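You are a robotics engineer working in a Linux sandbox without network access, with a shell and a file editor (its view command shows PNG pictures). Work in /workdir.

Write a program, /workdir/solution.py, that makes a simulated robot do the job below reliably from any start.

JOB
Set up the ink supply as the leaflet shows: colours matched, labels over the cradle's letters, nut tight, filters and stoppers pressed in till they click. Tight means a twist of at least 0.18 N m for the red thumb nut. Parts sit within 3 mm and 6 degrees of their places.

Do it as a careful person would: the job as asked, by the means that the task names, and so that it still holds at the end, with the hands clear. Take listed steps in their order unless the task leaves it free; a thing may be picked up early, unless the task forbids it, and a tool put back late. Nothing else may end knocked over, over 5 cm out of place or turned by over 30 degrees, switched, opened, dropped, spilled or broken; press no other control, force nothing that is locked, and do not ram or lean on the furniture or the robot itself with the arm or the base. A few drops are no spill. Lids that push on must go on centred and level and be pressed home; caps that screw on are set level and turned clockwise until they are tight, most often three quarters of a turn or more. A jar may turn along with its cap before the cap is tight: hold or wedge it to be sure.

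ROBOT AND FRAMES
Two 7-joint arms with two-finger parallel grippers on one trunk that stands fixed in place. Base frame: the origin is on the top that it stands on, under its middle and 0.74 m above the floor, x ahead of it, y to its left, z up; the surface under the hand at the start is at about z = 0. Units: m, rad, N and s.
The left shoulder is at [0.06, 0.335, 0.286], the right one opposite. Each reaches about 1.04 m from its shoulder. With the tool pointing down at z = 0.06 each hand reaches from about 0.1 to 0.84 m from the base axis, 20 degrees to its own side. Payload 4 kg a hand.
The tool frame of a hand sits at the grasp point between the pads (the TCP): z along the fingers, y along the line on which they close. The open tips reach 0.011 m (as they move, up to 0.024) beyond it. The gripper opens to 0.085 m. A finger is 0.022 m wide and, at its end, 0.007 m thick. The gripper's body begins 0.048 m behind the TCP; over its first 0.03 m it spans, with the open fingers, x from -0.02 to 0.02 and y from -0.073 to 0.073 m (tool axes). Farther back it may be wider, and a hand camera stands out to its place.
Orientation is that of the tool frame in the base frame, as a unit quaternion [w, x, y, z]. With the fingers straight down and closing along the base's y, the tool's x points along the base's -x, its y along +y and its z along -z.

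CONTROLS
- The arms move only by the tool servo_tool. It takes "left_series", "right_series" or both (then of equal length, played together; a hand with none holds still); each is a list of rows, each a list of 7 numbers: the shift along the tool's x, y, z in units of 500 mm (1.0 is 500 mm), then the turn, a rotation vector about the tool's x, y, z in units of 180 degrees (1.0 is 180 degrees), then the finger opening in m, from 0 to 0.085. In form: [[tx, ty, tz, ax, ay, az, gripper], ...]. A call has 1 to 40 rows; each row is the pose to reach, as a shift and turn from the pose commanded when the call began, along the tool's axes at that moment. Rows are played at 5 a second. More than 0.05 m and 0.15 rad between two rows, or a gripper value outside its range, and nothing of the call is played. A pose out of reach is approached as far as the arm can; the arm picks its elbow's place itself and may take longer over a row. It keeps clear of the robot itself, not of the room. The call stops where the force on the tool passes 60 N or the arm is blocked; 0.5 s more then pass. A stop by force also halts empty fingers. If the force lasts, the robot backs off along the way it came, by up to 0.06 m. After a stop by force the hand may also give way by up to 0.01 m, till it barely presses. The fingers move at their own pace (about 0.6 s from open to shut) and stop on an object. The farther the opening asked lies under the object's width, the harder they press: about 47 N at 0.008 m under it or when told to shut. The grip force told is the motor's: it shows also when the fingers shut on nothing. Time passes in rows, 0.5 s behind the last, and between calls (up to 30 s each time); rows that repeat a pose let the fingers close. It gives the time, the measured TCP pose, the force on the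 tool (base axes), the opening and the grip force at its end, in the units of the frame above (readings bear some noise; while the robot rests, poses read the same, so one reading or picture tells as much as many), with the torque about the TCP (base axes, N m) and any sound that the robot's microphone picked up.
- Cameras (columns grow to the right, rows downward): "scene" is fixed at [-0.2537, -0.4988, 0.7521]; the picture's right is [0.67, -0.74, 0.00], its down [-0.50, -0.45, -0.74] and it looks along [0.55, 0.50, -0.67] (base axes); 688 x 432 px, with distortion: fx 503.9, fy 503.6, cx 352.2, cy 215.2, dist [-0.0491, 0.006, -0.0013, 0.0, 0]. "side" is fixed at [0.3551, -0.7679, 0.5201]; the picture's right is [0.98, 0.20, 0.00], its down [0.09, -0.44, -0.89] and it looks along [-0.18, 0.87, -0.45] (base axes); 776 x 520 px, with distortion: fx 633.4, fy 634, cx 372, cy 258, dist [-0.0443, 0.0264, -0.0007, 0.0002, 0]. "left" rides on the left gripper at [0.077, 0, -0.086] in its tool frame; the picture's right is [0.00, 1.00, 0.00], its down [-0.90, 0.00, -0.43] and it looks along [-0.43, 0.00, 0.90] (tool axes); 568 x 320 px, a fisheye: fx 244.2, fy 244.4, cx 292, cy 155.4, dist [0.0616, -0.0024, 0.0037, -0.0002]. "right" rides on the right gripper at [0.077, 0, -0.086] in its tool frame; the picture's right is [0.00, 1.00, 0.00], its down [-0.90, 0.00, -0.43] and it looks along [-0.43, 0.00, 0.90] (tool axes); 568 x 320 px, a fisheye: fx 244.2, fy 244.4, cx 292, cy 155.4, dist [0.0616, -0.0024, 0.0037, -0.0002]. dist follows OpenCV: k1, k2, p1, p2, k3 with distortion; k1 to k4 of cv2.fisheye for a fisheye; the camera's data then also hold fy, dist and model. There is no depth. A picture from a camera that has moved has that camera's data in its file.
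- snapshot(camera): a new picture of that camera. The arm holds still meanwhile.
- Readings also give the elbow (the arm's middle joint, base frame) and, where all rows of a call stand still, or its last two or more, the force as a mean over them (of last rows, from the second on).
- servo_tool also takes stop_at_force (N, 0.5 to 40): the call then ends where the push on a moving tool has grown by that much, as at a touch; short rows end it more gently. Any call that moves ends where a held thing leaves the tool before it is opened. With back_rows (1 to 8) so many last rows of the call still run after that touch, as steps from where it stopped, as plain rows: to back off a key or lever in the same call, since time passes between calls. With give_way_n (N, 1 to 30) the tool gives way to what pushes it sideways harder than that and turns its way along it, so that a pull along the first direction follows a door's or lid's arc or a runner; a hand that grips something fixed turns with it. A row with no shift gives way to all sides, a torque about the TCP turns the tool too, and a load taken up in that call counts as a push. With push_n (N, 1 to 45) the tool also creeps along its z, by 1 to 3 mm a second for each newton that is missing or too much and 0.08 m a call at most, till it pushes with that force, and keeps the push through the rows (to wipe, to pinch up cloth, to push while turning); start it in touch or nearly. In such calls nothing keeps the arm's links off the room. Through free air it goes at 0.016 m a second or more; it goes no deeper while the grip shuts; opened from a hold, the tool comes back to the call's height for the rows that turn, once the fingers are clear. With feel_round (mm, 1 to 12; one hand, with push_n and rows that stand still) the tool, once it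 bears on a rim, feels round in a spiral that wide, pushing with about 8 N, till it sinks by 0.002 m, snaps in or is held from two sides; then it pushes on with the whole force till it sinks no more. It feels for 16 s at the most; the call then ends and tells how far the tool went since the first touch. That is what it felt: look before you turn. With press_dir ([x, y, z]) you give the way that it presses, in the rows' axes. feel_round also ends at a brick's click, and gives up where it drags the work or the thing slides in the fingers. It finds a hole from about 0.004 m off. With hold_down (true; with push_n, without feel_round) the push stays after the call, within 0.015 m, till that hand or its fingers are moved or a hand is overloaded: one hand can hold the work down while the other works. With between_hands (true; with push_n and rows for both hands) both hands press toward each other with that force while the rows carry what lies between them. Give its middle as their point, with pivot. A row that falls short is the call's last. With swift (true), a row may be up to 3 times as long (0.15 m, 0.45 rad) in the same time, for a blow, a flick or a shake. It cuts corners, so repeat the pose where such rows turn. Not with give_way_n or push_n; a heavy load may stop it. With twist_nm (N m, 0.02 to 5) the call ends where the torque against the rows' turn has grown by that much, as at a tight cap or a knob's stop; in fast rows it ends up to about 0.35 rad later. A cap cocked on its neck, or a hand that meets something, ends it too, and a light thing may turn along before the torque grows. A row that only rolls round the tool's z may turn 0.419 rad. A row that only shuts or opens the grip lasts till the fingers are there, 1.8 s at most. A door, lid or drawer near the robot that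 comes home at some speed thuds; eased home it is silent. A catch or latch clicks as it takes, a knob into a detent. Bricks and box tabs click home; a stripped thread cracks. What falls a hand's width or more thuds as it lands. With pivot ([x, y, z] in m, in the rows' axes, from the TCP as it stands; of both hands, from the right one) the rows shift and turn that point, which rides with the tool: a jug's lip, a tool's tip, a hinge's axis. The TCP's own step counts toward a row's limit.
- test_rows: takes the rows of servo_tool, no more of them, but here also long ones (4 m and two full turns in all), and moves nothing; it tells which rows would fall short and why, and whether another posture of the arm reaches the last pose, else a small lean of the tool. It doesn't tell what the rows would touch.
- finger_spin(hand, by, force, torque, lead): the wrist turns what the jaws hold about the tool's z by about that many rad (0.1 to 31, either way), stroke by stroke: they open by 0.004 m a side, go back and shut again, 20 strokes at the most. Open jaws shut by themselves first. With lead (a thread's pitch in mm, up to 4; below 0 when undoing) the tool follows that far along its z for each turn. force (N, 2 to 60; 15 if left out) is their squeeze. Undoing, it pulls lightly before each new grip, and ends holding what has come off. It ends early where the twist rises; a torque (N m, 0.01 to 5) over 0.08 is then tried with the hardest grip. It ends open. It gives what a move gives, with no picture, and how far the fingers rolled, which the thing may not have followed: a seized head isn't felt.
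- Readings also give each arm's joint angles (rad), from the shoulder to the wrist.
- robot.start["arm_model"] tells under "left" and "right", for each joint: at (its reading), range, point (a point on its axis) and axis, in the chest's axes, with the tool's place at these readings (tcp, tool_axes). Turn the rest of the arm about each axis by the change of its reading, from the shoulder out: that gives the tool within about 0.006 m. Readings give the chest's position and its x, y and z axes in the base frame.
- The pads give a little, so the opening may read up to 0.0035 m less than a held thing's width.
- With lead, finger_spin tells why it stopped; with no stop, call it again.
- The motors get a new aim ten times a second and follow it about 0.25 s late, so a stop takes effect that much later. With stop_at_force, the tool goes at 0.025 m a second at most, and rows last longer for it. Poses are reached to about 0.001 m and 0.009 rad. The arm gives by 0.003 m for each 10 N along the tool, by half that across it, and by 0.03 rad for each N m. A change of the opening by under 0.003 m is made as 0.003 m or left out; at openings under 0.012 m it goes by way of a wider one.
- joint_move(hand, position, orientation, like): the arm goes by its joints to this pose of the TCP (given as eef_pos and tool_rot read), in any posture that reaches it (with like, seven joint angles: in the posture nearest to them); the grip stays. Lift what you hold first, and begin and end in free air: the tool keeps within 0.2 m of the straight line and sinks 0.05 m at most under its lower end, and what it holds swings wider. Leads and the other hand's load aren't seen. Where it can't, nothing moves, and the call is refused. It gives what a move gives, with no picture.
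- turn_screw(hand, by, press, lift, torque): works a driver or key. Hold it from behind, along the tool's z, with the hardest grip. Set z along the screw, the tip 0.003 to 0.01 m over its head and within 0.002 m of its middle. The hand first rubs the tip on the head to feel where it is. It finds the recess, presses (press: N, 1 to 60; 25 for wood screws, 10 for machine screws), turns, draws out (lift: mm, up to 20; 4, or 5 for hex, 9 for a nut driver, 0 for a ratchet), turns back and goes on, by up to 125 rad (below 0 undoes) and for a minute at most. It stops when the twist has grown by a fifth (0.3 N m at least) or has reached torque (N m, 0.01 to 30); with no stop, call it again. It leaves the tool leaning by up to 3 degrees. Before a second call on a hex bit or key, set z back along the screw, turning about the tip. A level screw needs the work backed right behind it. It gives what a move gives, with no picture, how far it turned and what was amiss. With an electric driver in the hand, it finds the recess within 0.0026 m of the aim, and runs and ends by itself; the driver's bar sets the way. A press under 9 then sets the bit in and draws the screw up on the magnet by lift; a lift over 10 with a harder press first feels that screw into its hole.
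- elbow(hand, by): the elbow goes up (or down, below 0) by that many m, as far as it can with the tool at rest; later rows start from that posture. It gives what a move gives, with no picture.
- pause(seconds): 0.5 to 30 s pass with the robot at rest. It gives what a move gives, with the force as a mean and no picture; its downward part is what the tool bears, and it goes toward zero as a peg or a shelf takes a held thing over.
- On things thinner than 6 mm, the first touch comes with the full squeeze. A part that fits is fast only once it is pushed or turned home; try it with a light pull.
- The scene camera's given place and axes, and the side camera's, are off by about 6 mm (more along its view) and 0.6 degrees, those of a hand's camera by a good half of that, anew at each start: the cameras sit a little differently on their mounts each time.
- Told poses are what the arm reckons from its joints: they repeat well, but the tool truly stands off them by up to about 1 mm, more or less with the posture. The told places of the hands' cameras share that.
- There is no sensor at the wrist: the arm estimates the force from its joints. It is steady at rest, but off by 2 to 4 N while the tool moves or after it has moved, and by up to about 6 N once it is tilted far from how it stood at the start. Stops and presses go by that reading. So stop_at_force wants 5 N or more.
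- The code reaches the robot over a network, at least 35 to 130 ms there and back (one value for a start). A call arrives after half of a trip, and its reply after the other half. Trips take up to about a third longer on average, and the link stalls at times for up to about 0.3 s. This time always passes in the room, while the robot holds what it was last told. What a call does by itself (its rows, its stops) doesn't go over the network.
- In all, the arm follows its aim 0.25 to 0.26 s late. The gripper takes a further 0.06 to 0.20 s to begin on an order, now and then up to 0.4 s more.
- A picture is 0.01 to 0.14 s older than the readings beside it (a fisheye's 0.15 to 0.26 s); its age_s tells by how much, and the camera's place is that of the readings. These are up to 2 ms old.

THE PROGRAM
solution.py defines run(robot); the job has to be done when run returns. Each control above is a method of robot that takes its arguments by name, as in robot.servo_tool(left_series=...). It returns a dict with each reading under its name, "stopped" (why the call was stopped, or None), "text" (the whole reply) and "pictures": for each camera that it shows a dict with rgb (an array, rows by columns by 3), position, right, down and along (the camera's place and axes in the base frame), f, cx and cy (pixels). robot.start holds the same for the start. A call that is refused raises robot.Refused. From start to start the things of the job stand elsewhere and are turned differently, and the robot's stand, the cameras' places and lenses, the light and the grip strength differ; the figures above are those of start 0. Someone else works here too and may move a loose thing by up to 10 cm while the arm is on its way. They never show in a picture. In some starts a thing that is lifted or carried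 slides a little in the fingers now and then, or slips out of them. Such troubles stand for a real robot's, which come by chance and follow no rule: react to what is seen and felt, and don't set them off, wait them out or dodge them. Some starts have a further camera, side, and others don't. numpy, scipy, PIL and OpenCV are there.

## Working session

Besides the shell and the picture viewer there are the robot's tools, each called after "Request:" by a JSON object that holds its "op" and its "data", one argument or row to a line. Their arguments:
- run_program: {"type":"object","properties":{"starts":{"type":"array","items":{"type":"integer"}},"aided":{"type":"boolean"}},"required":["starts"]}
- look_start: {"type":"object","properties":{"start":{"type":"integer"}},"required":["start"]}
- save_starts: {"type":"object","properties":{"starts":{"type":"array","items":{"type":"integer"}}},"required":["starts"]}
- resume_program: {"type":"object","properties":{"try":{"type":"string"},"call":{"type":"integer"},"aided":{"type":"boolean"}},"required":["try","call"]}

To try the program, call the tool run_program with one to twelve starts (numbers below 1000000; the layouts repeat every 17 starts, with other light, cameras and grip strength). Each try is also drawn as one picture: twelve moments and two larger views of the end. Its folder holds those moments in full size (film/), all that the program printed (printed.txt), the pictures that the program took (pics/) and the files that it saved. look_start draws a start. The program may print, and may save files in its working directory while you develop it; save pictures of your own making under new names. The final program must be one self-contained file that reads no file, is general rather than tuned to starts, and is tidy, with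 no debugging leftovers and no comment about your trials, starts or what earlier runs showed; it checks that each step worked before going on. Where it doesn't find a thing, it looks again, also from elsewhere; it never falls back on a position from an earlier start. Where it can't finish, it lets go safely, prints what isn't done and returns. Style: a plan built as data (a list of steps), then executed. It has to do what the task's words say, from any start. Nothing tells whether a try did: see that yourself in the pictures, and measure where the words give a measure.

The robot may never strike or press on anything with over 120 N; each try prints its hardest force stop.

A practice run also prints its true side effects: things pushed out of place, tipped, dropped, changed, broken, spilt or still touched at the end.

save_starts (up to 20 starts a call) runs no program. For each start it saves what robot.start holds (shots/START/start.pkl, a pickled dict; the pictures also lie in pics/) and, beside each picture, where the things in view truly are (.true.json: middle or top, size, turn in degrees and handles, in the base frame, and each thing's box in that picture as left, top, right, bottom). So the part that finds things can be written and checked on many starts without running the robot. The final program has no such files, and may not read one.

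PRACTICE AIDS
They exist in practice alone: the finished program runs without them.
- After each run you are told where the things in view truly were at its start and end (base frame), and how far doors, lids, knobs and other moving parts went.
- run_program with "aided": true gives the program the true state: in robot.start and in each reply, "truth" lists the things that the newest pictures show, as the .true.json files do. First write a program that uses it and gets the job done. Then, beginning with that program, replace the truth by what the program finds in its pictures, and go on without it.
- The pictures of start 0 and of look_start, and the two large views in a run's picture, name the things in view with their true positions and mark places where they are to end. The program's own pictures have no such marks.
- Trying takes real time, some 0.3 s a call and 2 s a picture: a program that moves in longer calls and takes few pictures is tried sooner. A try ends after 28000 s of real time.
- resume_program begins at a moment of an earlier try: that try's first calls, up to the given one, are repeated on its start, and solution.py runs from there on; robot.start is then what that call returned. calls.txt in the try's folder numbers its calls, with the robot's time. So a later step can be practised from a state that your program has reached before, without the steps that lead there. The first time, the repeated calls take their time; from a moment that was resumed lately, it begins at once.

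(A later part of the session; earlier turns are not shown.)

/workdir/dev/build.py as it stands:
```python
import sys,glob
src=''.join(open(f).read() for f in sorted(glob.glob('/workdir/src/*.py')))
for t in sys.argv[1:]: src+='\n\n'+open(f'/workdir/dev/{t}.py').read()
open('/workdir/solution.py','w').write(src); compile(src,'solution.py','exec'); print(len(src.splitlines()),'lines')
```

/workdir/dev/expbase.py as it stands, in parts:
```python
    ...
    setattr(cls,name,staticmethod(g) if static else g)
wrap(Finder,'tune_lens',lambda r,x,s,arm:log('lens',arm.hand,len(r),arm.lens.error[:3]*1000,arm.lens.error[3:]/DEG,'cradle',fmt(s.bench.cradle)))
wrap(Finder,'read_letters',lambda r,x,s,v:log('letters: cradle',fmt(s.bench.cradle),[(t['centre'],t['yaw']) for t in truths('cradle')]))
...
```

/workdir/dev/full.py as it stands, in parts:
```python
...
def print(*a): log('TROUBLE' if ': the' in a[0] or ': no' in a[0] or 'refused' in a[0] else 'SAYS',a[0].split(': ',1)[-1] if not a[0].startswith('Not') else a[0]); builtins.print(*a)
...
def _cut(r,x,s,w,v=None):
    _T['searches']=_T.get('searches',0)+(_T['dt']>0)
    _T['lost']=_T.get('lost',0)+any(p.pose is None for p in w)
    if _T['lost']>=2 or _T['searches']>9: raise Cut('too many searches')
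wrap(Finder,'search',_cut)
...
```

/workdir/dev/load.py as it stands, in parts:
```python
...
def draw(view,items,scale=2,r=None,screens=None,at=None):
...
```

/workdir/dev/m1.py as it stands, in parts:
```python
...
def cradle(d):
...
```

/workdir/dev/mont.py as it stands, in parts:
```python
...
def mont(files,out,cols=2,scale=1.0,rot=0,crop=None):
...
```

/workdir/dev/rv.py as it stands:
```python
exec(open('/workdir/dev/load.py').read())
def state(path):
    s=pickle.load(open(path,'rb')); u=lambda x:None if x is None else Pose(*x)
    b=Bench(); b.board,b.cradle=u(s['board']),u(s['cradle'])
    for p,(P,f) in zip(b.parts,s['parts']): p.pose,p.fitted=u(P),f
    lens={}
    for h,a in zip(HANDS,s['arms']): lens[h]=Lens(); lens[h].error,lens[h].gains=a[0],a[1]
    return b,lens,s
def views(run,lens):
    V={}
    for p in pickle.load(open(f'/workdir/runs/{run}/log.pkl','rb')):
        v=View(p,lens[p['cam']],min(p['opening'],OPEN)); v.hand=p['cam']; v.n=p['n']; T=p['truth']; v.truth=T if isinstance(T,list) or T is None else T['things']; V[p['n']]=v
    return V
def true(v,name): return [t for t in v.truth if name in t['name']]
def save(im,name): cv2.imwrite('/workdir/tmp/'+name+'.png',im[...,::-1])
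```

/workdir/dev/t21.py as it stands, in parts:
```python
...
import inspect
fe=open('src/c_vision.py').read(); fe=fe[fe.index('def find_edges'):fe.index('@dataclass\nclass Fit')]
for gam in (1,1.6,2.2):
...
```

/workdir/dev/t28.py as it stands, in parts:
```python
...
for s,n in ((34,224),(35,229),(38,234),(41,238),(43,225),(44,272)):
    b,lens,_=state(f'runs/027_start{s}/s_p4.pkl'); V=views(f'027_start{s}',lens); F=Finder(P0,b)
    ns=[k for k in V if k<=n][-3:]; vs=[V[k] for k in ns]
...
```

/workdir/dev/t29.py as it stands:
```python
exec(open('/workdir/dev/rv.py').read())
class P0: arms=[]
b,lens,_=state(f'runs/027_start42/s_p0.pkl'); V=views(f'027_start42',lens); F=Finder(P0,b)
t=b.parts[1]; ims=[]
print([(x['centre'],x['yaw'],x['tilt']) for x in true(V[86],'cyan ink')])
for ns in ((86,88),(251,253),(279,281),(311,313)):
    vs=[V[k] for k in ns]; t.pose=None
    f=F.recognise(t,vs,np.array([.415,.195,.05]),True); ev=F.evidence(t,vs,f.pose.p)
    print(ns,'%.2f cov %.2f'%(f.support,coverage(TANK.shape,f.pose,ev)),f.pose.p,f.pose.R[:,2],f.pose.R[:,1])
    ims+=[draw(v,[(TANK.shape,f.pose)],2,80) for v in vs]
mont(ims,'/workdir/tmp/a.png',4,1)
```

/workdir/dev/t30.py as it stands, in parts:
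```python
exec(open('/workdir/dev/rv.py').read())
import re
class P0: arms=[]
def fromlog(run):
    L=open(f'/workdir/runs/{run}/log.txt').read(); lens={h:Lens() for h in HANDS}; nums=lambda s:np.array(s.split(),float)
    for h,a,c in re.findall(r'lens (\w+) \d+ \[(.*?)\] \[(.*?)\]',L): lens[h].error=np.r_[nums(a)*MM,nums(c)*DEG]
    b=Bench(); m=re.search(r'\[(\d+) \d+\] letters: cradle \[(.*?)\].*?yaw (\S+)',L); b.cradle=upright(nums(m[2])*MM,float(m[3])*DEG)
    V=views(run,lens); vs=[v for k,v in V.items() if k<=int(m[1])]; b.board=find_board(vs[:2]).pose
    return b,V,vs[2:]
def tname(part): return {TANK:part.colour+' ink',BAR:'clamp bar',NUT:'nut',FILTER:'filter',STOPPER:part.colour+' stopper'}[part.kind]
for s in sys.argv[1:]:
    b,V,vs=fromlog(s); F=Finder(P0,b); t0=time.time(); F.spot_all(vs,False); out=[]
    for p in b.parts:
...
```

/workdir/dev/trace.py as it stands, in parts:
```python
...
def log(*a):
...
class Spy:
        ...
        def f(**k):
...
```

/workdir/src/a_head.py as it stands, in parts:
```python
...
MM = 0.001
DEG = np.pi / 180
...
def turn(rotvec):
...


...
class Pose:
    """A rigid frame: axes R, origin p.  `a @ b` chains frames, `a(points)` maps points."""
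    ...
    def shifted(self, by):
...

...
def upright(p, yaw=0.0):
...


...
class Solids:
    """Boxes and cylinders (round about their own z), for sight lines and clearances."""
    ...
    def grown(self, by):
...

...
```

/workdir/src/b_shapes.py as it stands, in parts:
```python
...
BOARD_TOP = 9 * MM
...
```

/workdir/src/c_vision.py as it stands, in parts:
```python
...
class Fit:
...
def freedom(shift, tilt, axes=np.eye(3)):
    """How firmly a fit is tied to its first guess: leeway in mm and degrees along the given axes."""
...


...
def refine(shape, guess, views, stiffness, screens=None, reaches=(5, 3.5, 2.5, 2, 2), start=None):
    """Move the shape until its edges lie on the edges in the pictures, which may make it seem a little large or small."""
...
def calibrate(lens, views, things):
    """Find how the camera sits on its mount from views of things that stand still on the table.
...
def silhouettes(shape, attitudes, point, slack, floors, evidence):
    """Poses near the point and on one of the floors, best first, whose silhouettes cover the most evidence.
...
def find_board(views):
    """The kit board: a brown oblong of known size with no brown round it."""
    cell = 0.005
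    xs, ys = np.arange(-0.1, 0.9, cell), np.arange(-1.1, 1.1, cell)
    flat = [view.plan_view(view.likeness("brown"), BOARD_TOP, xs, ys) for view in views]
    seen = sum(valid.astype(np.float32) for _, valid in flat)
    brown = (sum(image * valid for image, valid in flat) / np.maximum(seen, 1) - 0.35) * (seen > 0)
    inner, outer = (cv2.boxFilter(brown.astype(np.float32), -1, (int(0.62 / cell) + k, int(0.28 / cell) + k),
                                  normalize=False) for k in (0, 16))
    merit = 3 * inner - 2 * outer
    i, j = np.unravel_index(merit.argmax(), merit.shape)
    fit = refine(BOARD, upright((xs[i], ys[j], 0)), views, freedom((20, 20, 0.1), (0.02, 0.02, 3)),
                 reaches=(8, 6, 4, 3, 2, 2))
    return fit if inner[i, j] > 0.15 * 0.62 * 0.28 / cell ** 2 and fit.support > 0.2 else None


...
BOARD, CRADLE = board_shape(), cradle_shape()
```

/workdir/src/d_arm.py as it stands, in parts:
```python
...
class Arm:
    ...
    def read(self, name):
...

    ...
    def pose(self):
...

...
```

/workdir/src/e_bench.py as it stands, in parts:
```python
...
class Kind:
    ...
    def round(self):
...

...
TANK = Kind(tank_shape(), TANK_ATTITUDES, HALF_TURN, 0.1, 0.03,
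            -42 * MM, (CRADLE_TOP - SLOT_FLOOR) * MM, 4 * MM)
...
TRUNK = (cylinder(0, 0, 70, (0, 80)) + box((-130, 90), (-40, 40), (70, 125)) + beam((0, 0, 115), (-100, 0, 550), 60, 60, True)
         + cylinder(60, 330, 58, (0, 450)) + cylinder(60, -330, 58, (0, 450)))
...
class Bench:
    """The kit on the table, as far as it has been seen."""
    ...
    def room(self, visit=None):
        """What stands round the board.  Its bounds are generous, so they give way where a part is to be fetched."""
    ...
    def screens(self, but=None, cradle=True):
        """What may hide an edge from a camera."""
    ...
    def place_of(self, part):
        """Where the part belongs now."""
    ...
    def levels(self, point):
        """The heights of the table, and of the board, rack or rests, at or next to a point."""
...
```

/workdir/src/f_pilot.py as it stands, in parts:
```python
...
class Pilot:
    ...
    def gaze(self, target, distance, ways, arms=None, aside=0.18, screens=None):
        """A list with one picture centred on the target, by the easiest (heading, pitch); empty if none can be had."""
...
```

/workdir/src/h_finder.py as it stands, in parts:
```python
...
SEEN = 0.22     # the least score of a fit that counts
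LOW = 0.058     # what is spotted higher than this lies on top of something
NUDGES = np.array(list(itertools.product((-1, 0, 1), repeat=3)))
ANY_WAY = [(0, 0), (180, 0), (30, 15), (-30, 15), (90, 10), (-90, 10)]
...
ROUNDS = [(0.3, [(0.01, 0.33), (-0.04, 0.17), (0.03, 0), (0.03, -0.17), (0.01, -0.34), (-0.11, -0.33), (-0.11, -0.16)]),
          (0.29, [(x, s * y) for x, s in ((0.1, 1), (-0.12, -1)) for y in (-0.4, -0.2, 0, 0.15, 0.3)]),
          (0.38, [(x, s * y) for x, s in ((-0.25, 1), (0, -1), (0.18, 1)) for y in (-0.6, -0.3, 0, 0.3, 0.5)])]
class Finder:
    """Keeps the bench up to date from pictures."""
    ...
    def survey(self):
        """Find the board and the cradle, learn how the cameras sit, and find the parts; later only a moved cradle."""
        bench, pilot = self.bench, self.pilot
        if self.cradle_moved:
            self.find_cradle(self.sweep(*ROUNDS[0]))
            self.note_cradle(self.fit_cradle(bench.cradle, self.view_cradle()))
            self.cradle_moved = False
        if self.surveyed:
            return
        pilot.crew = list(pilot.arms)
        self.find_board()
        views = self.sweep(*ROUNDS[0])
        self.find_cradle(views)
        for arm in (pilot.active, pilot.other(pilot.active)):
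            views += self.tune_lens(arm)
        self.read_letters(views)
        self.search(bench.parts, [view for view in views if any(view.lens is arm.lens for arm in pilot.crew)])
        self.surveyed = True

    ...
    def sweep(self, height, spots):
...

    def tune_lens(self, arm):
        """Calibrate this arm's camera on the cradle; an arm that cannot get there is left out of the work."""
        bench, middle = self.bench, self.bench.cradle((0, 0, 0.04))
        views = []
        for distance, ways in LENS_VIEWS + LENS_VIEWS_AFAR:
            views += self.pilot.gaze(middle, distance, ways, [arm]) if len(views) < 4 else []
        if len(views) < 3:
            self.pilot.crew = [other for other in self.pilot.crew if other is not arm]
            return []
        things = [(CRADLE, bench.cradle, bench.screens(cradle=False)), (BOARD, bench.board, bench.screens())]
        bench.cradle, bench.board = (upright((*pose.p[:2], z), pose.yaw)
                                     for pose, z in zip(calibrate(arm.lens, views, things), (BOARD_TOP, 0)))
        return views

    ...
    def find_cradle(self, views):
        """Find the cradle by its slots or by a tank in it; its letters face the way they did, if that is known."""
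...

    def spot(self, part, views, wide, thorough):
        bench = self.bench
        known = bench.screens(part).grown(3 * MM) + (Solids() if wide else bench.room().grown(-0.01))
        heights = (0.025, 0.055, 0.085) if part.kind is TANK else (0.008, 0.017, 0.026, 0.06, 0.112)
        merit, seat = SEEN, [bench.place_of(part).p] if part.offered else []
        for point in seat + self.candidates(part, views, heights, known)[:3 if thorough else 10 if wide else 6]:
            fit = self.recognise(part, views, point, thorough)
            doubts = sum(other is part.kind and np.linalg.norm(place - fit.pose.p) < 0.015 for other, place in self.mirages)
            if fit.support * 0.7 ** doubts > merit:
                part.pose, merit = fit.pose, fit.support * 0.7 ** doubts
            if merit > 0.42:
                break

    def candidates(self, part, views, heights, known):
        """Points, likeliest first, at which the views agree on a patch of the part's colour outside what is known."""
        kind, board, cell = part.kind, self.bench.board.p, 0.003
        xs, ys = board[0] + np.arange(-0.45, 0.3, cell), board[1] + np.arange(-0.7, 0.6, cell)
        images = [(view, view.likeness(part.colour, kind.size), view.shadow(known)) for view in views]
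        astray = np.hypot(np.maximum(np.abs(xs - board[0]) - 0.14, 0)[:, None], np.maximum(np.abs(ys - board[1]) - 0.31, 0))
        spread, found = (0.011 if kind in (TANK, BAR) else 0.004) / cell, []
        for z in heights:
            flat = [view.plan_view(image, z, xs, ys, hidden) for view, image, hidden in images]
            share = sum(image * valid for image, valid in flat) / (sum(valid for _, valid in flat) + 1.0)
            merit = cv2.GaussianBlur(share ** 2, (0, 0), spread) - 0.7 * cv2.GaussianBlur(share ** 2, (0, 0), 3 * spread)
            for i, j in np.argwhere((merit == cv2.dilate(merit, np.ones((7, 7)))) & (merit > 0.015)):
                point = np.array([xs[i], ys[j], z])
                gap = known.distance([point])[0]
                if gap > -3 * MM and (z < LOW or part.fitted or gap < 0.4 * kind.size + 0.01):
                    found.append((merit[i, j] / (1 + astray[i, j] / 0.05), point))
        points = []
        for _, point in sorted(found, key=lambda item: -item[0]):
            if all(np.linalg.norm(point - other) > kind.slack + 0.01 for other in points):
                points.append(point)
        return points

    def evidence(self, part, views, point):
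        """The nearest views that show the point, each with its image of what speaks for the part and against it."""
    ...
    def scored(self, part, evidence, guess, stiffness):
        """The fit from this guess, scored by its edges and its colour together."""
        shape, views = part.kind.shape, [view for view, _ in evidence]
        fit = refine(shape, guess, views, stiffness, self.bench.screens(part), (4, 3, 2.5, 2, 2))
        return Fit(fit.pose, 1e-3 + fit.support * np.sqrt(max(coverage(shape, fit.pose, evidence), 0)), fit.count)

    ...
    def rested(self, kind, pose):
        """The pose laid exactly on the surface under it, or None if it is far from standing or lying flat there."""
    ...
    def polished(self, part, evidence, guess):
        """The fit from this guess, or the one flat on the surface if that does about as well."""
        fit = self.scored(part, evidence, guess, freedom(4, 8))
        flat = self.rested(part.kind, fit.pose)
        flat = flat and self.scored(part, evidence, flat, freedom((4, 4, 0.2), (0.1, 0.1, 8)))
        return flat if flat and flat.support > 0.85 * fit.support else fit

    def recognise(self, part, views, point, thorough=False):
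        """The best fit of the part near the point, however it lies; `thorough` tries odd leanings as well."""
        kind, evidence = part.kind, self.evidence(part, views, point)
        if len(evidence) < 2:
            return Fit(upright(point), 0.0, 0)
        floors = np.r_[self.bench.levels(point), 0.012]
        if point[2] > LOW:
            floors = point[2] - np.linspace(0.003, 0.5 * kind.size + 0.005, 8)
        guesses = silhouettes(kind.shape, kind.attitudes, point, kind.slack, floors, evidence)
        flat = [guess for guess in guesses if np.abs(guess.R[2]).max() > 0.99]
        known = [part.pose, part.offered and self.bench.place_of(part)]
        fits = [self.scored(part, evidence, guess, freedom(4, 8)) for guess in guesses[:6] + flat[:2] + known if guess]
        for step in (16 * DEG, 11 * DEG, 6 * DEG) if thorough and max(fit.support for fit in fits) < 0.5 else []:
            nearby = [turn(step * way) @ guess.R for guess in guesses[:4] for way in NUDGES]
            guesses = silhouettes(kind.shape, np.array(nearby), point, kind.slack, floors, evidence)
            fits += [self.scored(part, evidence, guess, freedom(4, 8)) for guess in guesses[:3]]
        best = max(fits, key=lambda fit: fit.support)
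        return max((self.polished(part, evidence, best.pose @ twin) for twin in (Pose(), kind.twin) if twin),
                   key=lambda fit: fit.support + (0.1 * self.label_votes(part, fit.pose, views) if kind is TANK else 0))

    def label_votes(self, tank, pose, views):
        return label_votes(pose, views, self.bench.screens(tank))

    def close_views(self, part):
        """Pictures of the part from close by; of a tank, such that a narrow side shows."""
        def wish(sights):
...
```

View /workdir/tmp/a.png

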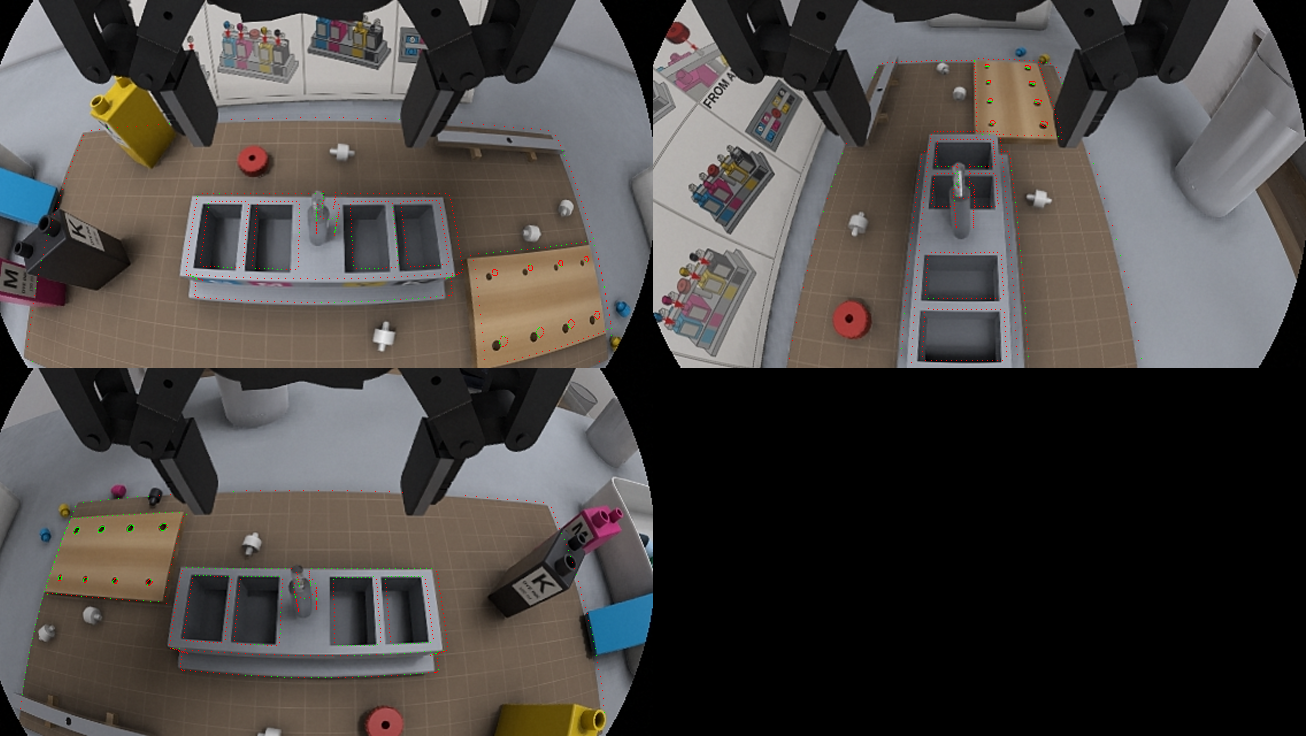

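```bash
cd /workdir && python3 - <<'E'
from dev.sub import sub
sub('c_vision.py','''    fit = refine(BOARD, upright((xs[i], ys[j], 0)), views, freedom((20, 20, 0.1), (0.02, 0.02, 3)),
                 reaches=(8, 6, 4, 3, 2, 2))
''','''    fit = max((refine(BOARD, upright((xs[i] + dx, ys[j] + dy, 0)), views, freedom((20, 20, 0.1), (0.02, 0.02, 1)), TRUNK,
                      (8, 6, 4, 3, 2, 2)) for dx, dy in itertools.product((0, 0.01, -0.01), repeat=2)),
              key=lambda fit: fit.support)
''')
sub('h_finder.py','''        views = self.sweep(*ROUNDS[0])
        self.find_cradle(views)
''','''        views = self.sweep(*ROUNDS[0])
        bench.board = (find_board(views) or Fit(bench.board, 0, 0)).pose
        self.find_cradle(views)
''','self.tune_lens(arm)','self.tune_lens(arm, [view for view in views if view.lens is arm.lens])',
'''    def tune_lens(self, arm):''','''    def tune_lens(self, arm, earlier):''','calibrate(arm.lens, views, things)','calibrate(arm.lens, views + earlier, things)')
sub('dev/expbase.py',"lambda r,x,s,arm:log('lens'","lambda r,x,s,arm,e:log('lens'")
E
cat > dev/t32.py <<'E'
A=sys_args=__import__('sys').argv[1:]; __import__('sys').argv[1:]=[]
exec(open('/workdir/dev/t30.py').read())
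for run in A:
    b,V,vs=fromlog(run); L={v.hand:v.lens for v in vs}; old={h:L[h].error.copy() for h in L}
    order=re.findall(r'\[(\d+) \d+\] lens (\w+) (\d+)',open(f'runs/{run}/log.txt').read())
    n0=[v.n for v in vs if v.n<=int(order[0][0])][-int(order[0][2])]; sw=[v for v in vs if v.n<n0]
    for l in L.values(): l.error=np.zeros(6)
    f0=find_board(list(V.values())[:2]); f=find_board(sw); b.board=f.pose; b.cradle=None; F=Finder(P0,b); F.find_cradle(sw)
    T=[t for v in vs for t in true(v,'cradle')][0]
    print(run,'board',f0.pose.p[:2],'%.1f %.2f'%(f0.pose.yaw/DEG,f0.support),f.pose.p[:2],'%.1f %.2f'%(f.pose.yaw/DEG,f.support))
    for n,h,k in order:
        if not int(k): continue
        vv=[v for v in vs if v.hand==h and v.n<=int(n)]
        things=[(CRADLE,b.cradle,b.screens(cradle=False)),(BOARD,b.board,b.screens())]
        r=calibrate(L[h],vv,things); b.cradle,b.board=(upright((*p.p[:2],z),p.yaw) for p,z in zip(r,(BOARD_TOP,0)))
        e=L[h].error; u=np.r_[[1000]*3,[1/DEG]*3]
        print('  ',h[0],len(vv),(e*u).round(1),'old',(old[h]*u).round(1),'cr',((b.cradle.p-T['centre'])[:2]*1000).round(1),'%.1f'%((b.cradle.yaw/DEG-T['yaw']+90)%180-90),'bd %.2f'%(b.board.yaw/DEG),flush=True)
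E
export OMP_NUM_THREADS=1; python3 dev/t32.py 027_start{34,35,36,38,39} > tmp/o1 & python3 dev/t32.py 027_start{40,41,42,43,44} > tmp/o2; wait; cat tmp/o1 tmp/o2
```

```text
027_start34 board [0.262 0.047] -0.0 0.43 [0.266 0.051] 0.1 0.52
   r 6 [-1.9 -2.4 -3.1 -0.  -0.   0.2] old [-1.8 -2.4 -3.6 -0.1  0.   0.2] cr [-0.7  0.3] -0.2 bd -0.03
   l 8 [ 0.2  2.  -6.2  0.1  0.3  0.1] old [ 0.1  2.  -6.3  0.1  0.3  0. ] cr [ 0.1 -0.1] -0.1 bd 0.07
027_start35 board [ 0.366 -0.353] -0.1 0.60 [ 0.363 -0.352] -0.0 0.68
   r 11 [ 1.5  0.2  2.8 -0.1 -0.2 -0.1] old [ 1.5 -0.1  3.6 -0.1 -0.1 -0.2] cr [-0.9 -1.1] -0.3 bd -0.03
   l 4 [ 1.4  1.2 -4.5 -0.3 -0.3  0.2] old [ 1.4  1.2 -4.5 -0.3 -0.3  0.2] cr [0.7 0.1] -0.5 bd -0.28
027_start36 board [ 0.366 -0.252] -0.3 0.54 [ 0.363 -0.244] -0.2 0.55
   r 11 [-3.4  0.9 -1.2 -0.  -0.  -0.4] old [-1.6  1.  -2.1 -0.1  0.4 -2.2] cr [-2.   1.5] 0.1 bd 0.09
   l 4 [-0.3 -2.9 -1.6 -0.1  0.2  0.1] old [-0.4 -2.9 -1.6 -0.1  0.2  0.1] cr [ 0.  -0.3] -0.1 bd -0.09
027_start38 board [0.271 0.047] 0.3 0.51 [0.259 0.053] 0.3 0.41
   r 7 [ 0.6  1.2 -2.3 -0.1  0.2  0.6] old [ 0.7  0.7 -2.1 -0.2  0.3  0.3] cr [ 0.4 -0.2] -0.1 bd -0.00
   l 8 [-1.3  3.3  2.  -0.2 -0.   0.3] old [-1.6  2.8  1.7 -0.2  0.   0.2] cr [-0.4  1.8] -0.1 bd 0.01
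027_start39 board [0.264 0.057] -0.1 0.42 [0.264 0.048] 0.5 0.36
   r 7 [-0.2 -0.8  0.7  0.1  0.3  0.5] old [ 1.  -0.4  0.7  0.1  0.4  0.6] cr [-0.5 -0. ] -0.0 bd 0.12
   l 8 [ 0.4  3.  -5.6  0.1  0.1  0.1] old [ 0.4  2.9 -5.5  0.   0.   0.3] cr [-0.5  0.6] -0.1 bd 0.04
027_start40 board [ 0.362 -0.151] 0.3 0.53 [ 0.364 -0.15 ] 0.2 0.63
   r 11 [-0.9  0.9 -1.2  0.2 -0.1  0.3] old [-0.4  0.7 -1.8  0.2 -0.2  0.5] cr [-0.6 -0.6] 0.2 bd -0.05
   l 4 [-0.   2.6 -1.3 -0.4 -0.1 -0.1] old [-0.   2.6 -1.3 -0.4 -0.1 -0.1] cr [0.4 0.3] 0.0 bd -0.19
027_start41 board [ 0.37 -0.35] -0.0 0.53 [ 0.364 -0.35 ] 0.1 0.67
   r 11 [-1.4  0.2 -1.7 -0.4  0.2 -0.1] old [-1.2 -0.  -2.1 -0.5  0.1  0.1] cr [ 0.8 -0.1] -0.2 bd 0.07
   l 4 [-0.5  3.  -7.4 -0.5 -0.1 -0.2] old [-0.5  3.  -7.4 -0.5 -0.1 -0.2] cr [-0.7  0.7] -0.5 bd -0.27
027_start42 board [ 0.369 -0.149] -0.4 0.45 [ 0.367 -0.15 ] -0.2 0.33
   r 11 [ 0.5  0.9 -4.7 -0.  -0.1 -0.2] old [ 0.5  0.9 -5.  -0.1 -0.1 -0.2] cr [1.4 0.9] -0.0 bd -0.04
   l 4 [ 0.1  3.8 -6.9 -0.4  0.2 -0. ] old [ 0.1  3.8 -6.9 -0.4  0.2  0. ] cr [-0.8  0.7] 0.1 bd 0.06
027_start43 board [ 0.367 -0.15 ] -0.1 0.51 [ 0.362 -0.149] -0.0 0.64
   r 11 [ 0.3  1.   0.2 -0.2 -0.2  0. ] old [ 0.8  0.8 -0.1 -0.2 -0.3  0.3] cr [-0.9  0.5] -0.0 bd -0.13
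   l 4 [ 1.9 -1.7 -5.8 -0.1 -0.1  0.3] old [ 1.9 -1.7 -5.8 -0.1 -0.1  0.3] cr [-1.7 -0.4] 0.1 bd 0.02
027_start44 board [ 0.361 -0.151] 0.0 0.47 [ 0.369 -0.146] -0.0 0.75
   r 11 [-2.4 -1.5 -0.2  0.3  0.1  0. ] old [-2.   0.   0.3  0.2 -0.1  0.3] cr [1.  1.7] 0.0 bd -0.01
   l 4 [ 0.9 -0.2 -4.5 -0.5 -0.1  0.3] old [ 0.9 -0.2 -4.5 -0.5 -0.1  0.3] cr [0.3 0.2] -0.5 bd -0.52
```

```bash
cd /workdir && python3 - <<'E'
from dev.sub import sub
sub('h_finder.py','''        floors = np.r_[self.bench.levels(point), 0.012]
        if point[2] > LOW:
            floors = point[2] - np.linspace(0.003, 0.5 * kind.size + 0.005, 8)
''','''        floors = np.r_[self.bench.levels(point), 0.012, point[2] - np.linspace(0.003, 0.5 * kind.size + 0.005, 8)]
        floors = floors[floors > point[2] - kind.size] if point[2] > LOW else floors[:-8]
''','''guesses[:6] + flat[:2] + known if guess]''','''guesses[:6] + flat[:2 + 8 * thorough] + known
                if guess]''','''        flat = [guess for guess in guesses if np.abs(guess.R[2]).max() > 0.99]
''','''        flat = [self.rested(kind, guess) or guess for guess in guesses if np.abs(guess.R[2]).max() > 0.99]
''')
sub('dev/t30.py',"    b=Bench();","    if run=='027_start36': lens['right'].error=np.r_[np.array([-3.4,.9,-1.2])*MM,np.array([0,0,-.4])*DEG]\n    b=Bench();")
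E
export OMP_NUM_THREADS=1; python3 dev/t30.py 027_start{36,39,34} & python3 dev/t30.py 027_start{40,44,42}; wait
```

```text
027_start36 28s 3 5 3 2 4 1 3 2 0 2 1 3 2 2
027_start40 43s -- 2 2 3 27 1 1 2 1 93 2 1 2 1
027_start39 39s -- 1 1 3 2 1 1 1 1 0 1 2 1 1
027_start34 19s 2 1 1 1 1 0 0 0 1 0 1 1 1 7
027_start44 45s 5 3 3 5 14 2 4 15 3 4 2 3 2 2
027_start42 23s 3 3 2 2 11 1 1 2 3 2 1 1 4 1
```

```bash
cd /workdir && cat > dev/t31.py <<'E'
exec(open('/workdir/dev/t30.py').read())
ims=[]
for s,k,pt,yaw in ((40,0,(.33,.15,.051),78),(39,0,(.232,.273,.051),-71)):
    b,V,vs=fromlog(f'027_start{s}'); F=Finder(P0,b); p=b.parts[k]; P=upright(pt,yaw*DEG)
    for q in b.parts[1:4]: F.spot(q,vs,False,False)
    pt=F.candidates(p,vs,(0.025,0.055,0.085),b.screens(p).grown(3*MM)+b.room().grown(-0.01))[0]; ev=F.evidence(p,vs,pt); print(pt,[v.n for v,_ in ev],b.levels(pt))
    G=silhouettes(TANK.shape,TANK.attitudes,pt,.03,np.r_[b.levels(pt),.012],ev)
    for i,g in [(i,g) for i,g in enumerate(G) if g.R[2,2]>.99][:5]:
        f=F.scored(p,ev,g,freedom(4,8)); print(' ',i,((g.p-P.p)*1000).round(),round(g.yaw/DEG-yaw),'%.2f'%f.support,((f.pose.p-P.p)*1000).round())
    for v,e in ev:
        ims.append(draw(v,[(TANK.shape,P)],2,55))
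    for v,e in ev:
        keep=v.rgb; v.rgb=np.repeat(((e+.4)*255).clip(0,255).astype(np.uint8)[...,None],3,2); ims.append(draw(v,[],2,55,at=P.p)); v.rgb=keep
mont(ims,'/workdir/tmp/a.png',5,1)
E
python3 dev/t31.py
```

```text
[0.329 0.149 0.085] [13, 16, 59, 41, 18] [0.    0.009]
  38 [ 5. 14.  3.] -183 0.12 [0. 7. 7.]
  39 [ 5. 14.  3.] -3 0.11 [0. 9. 2.]
  43 [ 5. 14.  3.] -198 0.07 [ 7. 17.  8.]
  44 [ 5. 14.  3.] -18 0.06 [ 7. 19.  3.]
  47 [ 5. 17.  3.] -123 0.06 [ 3. 17.  3.]
[0.232 0.273 0.025] [37, 17, 57, 47, 65] [0.009]
  3 [ 0. -6.  3.] 116 0.16 [ 0. -2.  0.]
  4 [ 0. -6.  3.] -64 0.16 [ 1. -5.  1.]
  5 [ 3. -6. -0.] -49 0.17 [ 3. -4. -3.]
  6 [ 3. -6. -0.] 131 0.22 [ 3. -1. -5.]
  7 [ 3. -6. -0.] 11 0.21 [ 2. -5.  0.]
```

View /workdir/tmp/a.png

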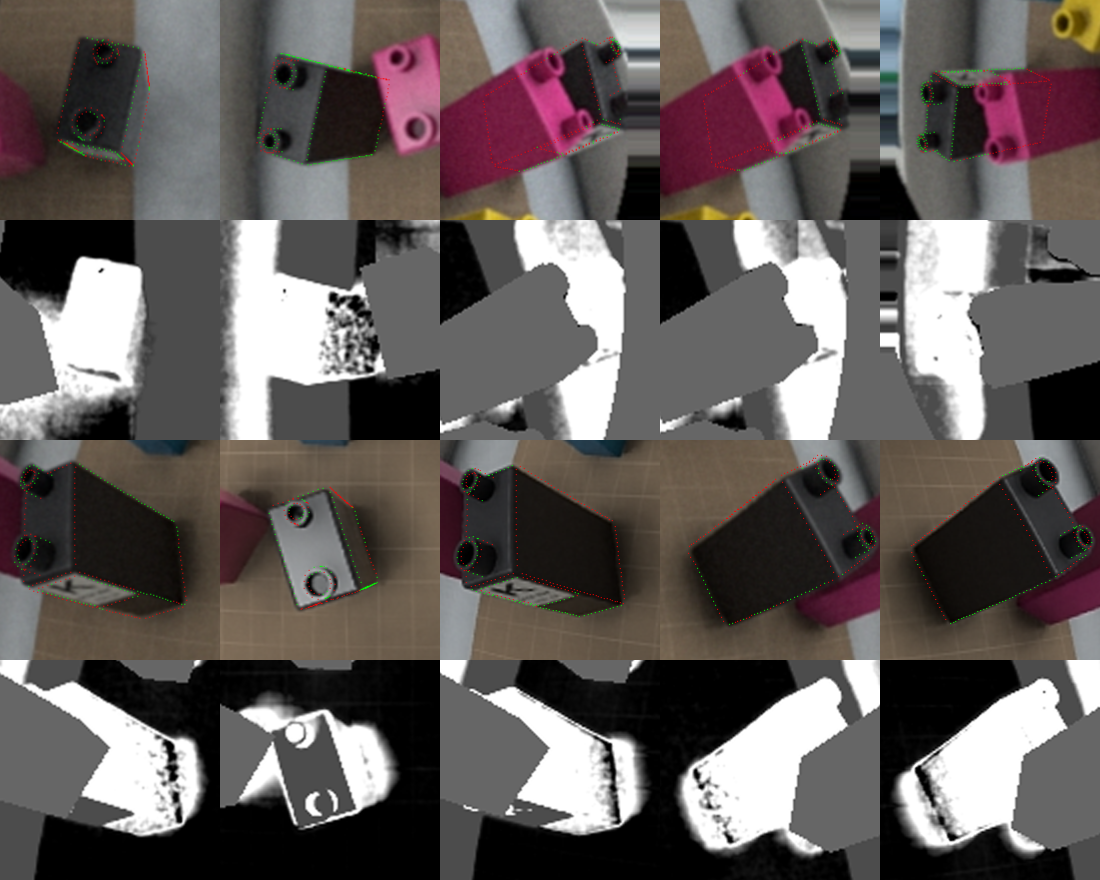

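```bash
cd /workdir && python3 - <<'E'
from dev.sub import sub
s=open('src/h_finder.py').read()
a=s.index('    def recognise('); b=s.index('    def label_votes(')
s=s[:a]+'''    def recognise(self, part, views, point, thorough=False):
        """The best fit of the part near the point, however it lies; if it is weak, `thorough` tries harder."""
        kind, evidence = part.kind, self.evidence(part, views, point)
        if len(evidence) < 2:
            return Fit(upright(point), 0.0, 0)
        floors = np.r_[self.bench.levels(point), 0.012]
        if point[2] > LOW:
            floors = np.r_[floors[floors > point[2] - kind.size], point[2] - np.linspace(0.003, kind.size / 2 + 0.005, 8)]
        guesses = silhouettes(kind.shape, kind.attitudes, point, kind.slack, floors, evidence)
        flat = list(filter(None, (self.rested(kind, guess) for guess in guesses if np.abs(guess.R[2]).max() > 0.99)))
        known = list(filter(None, (part.pose, part.offered and self.bench.place_of(part))))
        fits = [self.scored(part, evidence, guess, LOOSE) for guess in guesses[:6] + known]
        fits += [self.scored(part, evidence, guess, FLAT) for guess in flat[:3]]
        if thorough and max(fit.support for fit in fits) < 0.5:
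            fits += [self.scored(part, evidence, guess.shifted(0.1 * kind.size * way), FLAT)
                     for guess in flat[:8] for way in (0 * X, X, -X, Y, -Y)]
            for step in (16 * DEG, 11 * DEG, 6 * DEG):
                nearby = np.array([turn(step * way) @ guess.R for guess in guesses[:4] for way in NUDGES])
                guesses = silhouettes(kind.shape, nearby, point, kind.slack, floors, evidence)
                fits += [self.scored(part, evidence, guess, LOOSE) for guess in guesses[:3]]
        best = max(fits, key=lambda fit: fit.support)
        return max((self.polished(part, evidence, best.pose @ twin) for twin in (Pose(), kind.twin) if twin),
                   key=lambda fit: fit.support + (0.1 * self.label_votes(part, fit.pose, views) if kind is TANK else 0))

'''+s[b:]
open('src/h_finder.py','w').write(s)
sub('h_finder.py','''        fit = self.scored(part, evidence, guess, freedom(4, 8))
        flat''','''        fit = self.scored(part, evidence, guess, LOOSE)
        flat''','freedom((4, 4, 0.2), (0.1, 0.1, 8)))','FLAT)','NUDGES = ','''LOOSE, FLAT = freedom(4, 8), freedom((4, 4, 0.2), (0.1, 0.1, 8))
NUDGES = ''','''        fit = refine(shape, guess, views, stiffness, self.bench.screens(part), (4, 3, 2.5, 2, 2))
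''','''        reaches = (8, 6, 4, 3, 2, 2) if part.kind is TANK else (4, 3, 2.5, 2, 2)
        fit = refine(shape, guess, views, stiffness, self.bench.screens(part), reaches)
''')
E
export OMP_NUM_THREADS=1; python3 dev/t30.py 027_start{36,39,34,35,38} & python3 dev/t30.py 027_start{40,44,42,41,43}; wait; python3 dev/t29.py
```

```text
027_start36 30s 3 5 3 2 4 1 3 3 0 1 1 3 2 2
027_start40 50s -- 2 2 3 27 1 1 2 1 93 2 1 2 1
027_start39 44s 2 1 1 3 2 1 1 1 1 0 1 2 1 1
027_start34 19s 2 1 1 1 1 0 0 0 1 0 1 1 1 7
027_start44 48s 5 3 3 5 14 2 4 9 4 3 2 3 2 2
027_start35 23s 1 3 1 2 1 1 2 1 2 2 1 2 1 1
027_start42 22s 3 2 2 2 11 1 1 2 3 2 1 1 4 1
027_start41 23s 2 1 2 1 2 1 2 1 1 2 0 1 0 1
027_start38 28s 2 2 2 3 3 1 2 1 1 1 1 2 1 1
027_start43 46s 2 1 1 0 2 2 2 3 3 2 3 2 3 3
[([0.415, 0.195, 0.053], 169.0, 30)]
(86, 88) 0.69 cov 0.95 [0.413 0.193 0.049] [0.098 0.481 0.871] [-0.174 -0.853  0.491]
(251, 253) 0.71 cov 0.92 [0.413 0.193 0.049] [0.095 0.479 0.873] [-0.176 -0.855  0.488]
(279, 281) 0.70 cov 0.94 [0.416 0.194 0.048] [0.097 0.484 0.87 ] [-0.173 -0.852  0.493]
(311, 313) 0.69 cov 0.95 [0.413 0.194 0.049] [0.099 0.485 0.869] [-0.178 -0.851  0.495]
```

```bash
cd /workdir && python3 - <<'E'
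from dev.sub import sub
s=open('src/h_finder.py').read()
a=s.index('    def spot(self'); b=s.index('    def candidates(')
s=s[:a]+'''    def spot(self, part, views, wide, thorough):
        """Take the best fit among the likely places; `thorough` first adds nearer pictures of the likeliest."""
        bench = self.bench
        known = bench.screens(part).grown(3 * MM) + (Solids() if wide else bench.room().grown(-0.01))
        heights = (0.025, 0.055, 0.085) if part.kind is TANK else (0.008, 0.017, 0.026, 0.06, 0.112)
        points = self.candidates(part, views, heights, known)[:2 if thorough else 10 if wide else 6]
        for point, heading in itertools.product(points, (0, 120, -120)) if thorough else []:
            views += self.pilot.gaze(point, 0.25, [(heading + aside, 18) for aside in (0, 30, -30)])
        merit, seat = SEEN, [bench.place_of(part).p] if part.offered else []
        for point in seat + points:
            fit = self.recognise(part, views, point, thorough)
            doubts = sum(other is part.kind and np.linalg.norm(place - fit.pose.p) < 0.015 for other, place in self.mirages)
            if fit.support * 0.7 ** doubts > merit:
                part.pose, merit = fit.pose, fit.support * 0.7 ** doubts
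            if merit > 0.42:
                break

'''+s[b:]
open('src/h_finder.py','w').write(s)
sub('dev/t30.py','class P0: arms=[]','class P0:\n    arms=[]; gaze=lambda *a,**k:[]')
sub('dev/full.py',"if _T['lost']>=2 or _T['searches']>9:","if _T['lost']>=2 or _T['searches']>9 or _T['clock']>3600:")
E
python3 dev/t30.py 027_start39 && python3 dev/build.py trace expbase full dbg
```

```text
027_start39 46s 2 1 1 3 2 1 1 1 1 0 1 2 1 1
2316 lines
```

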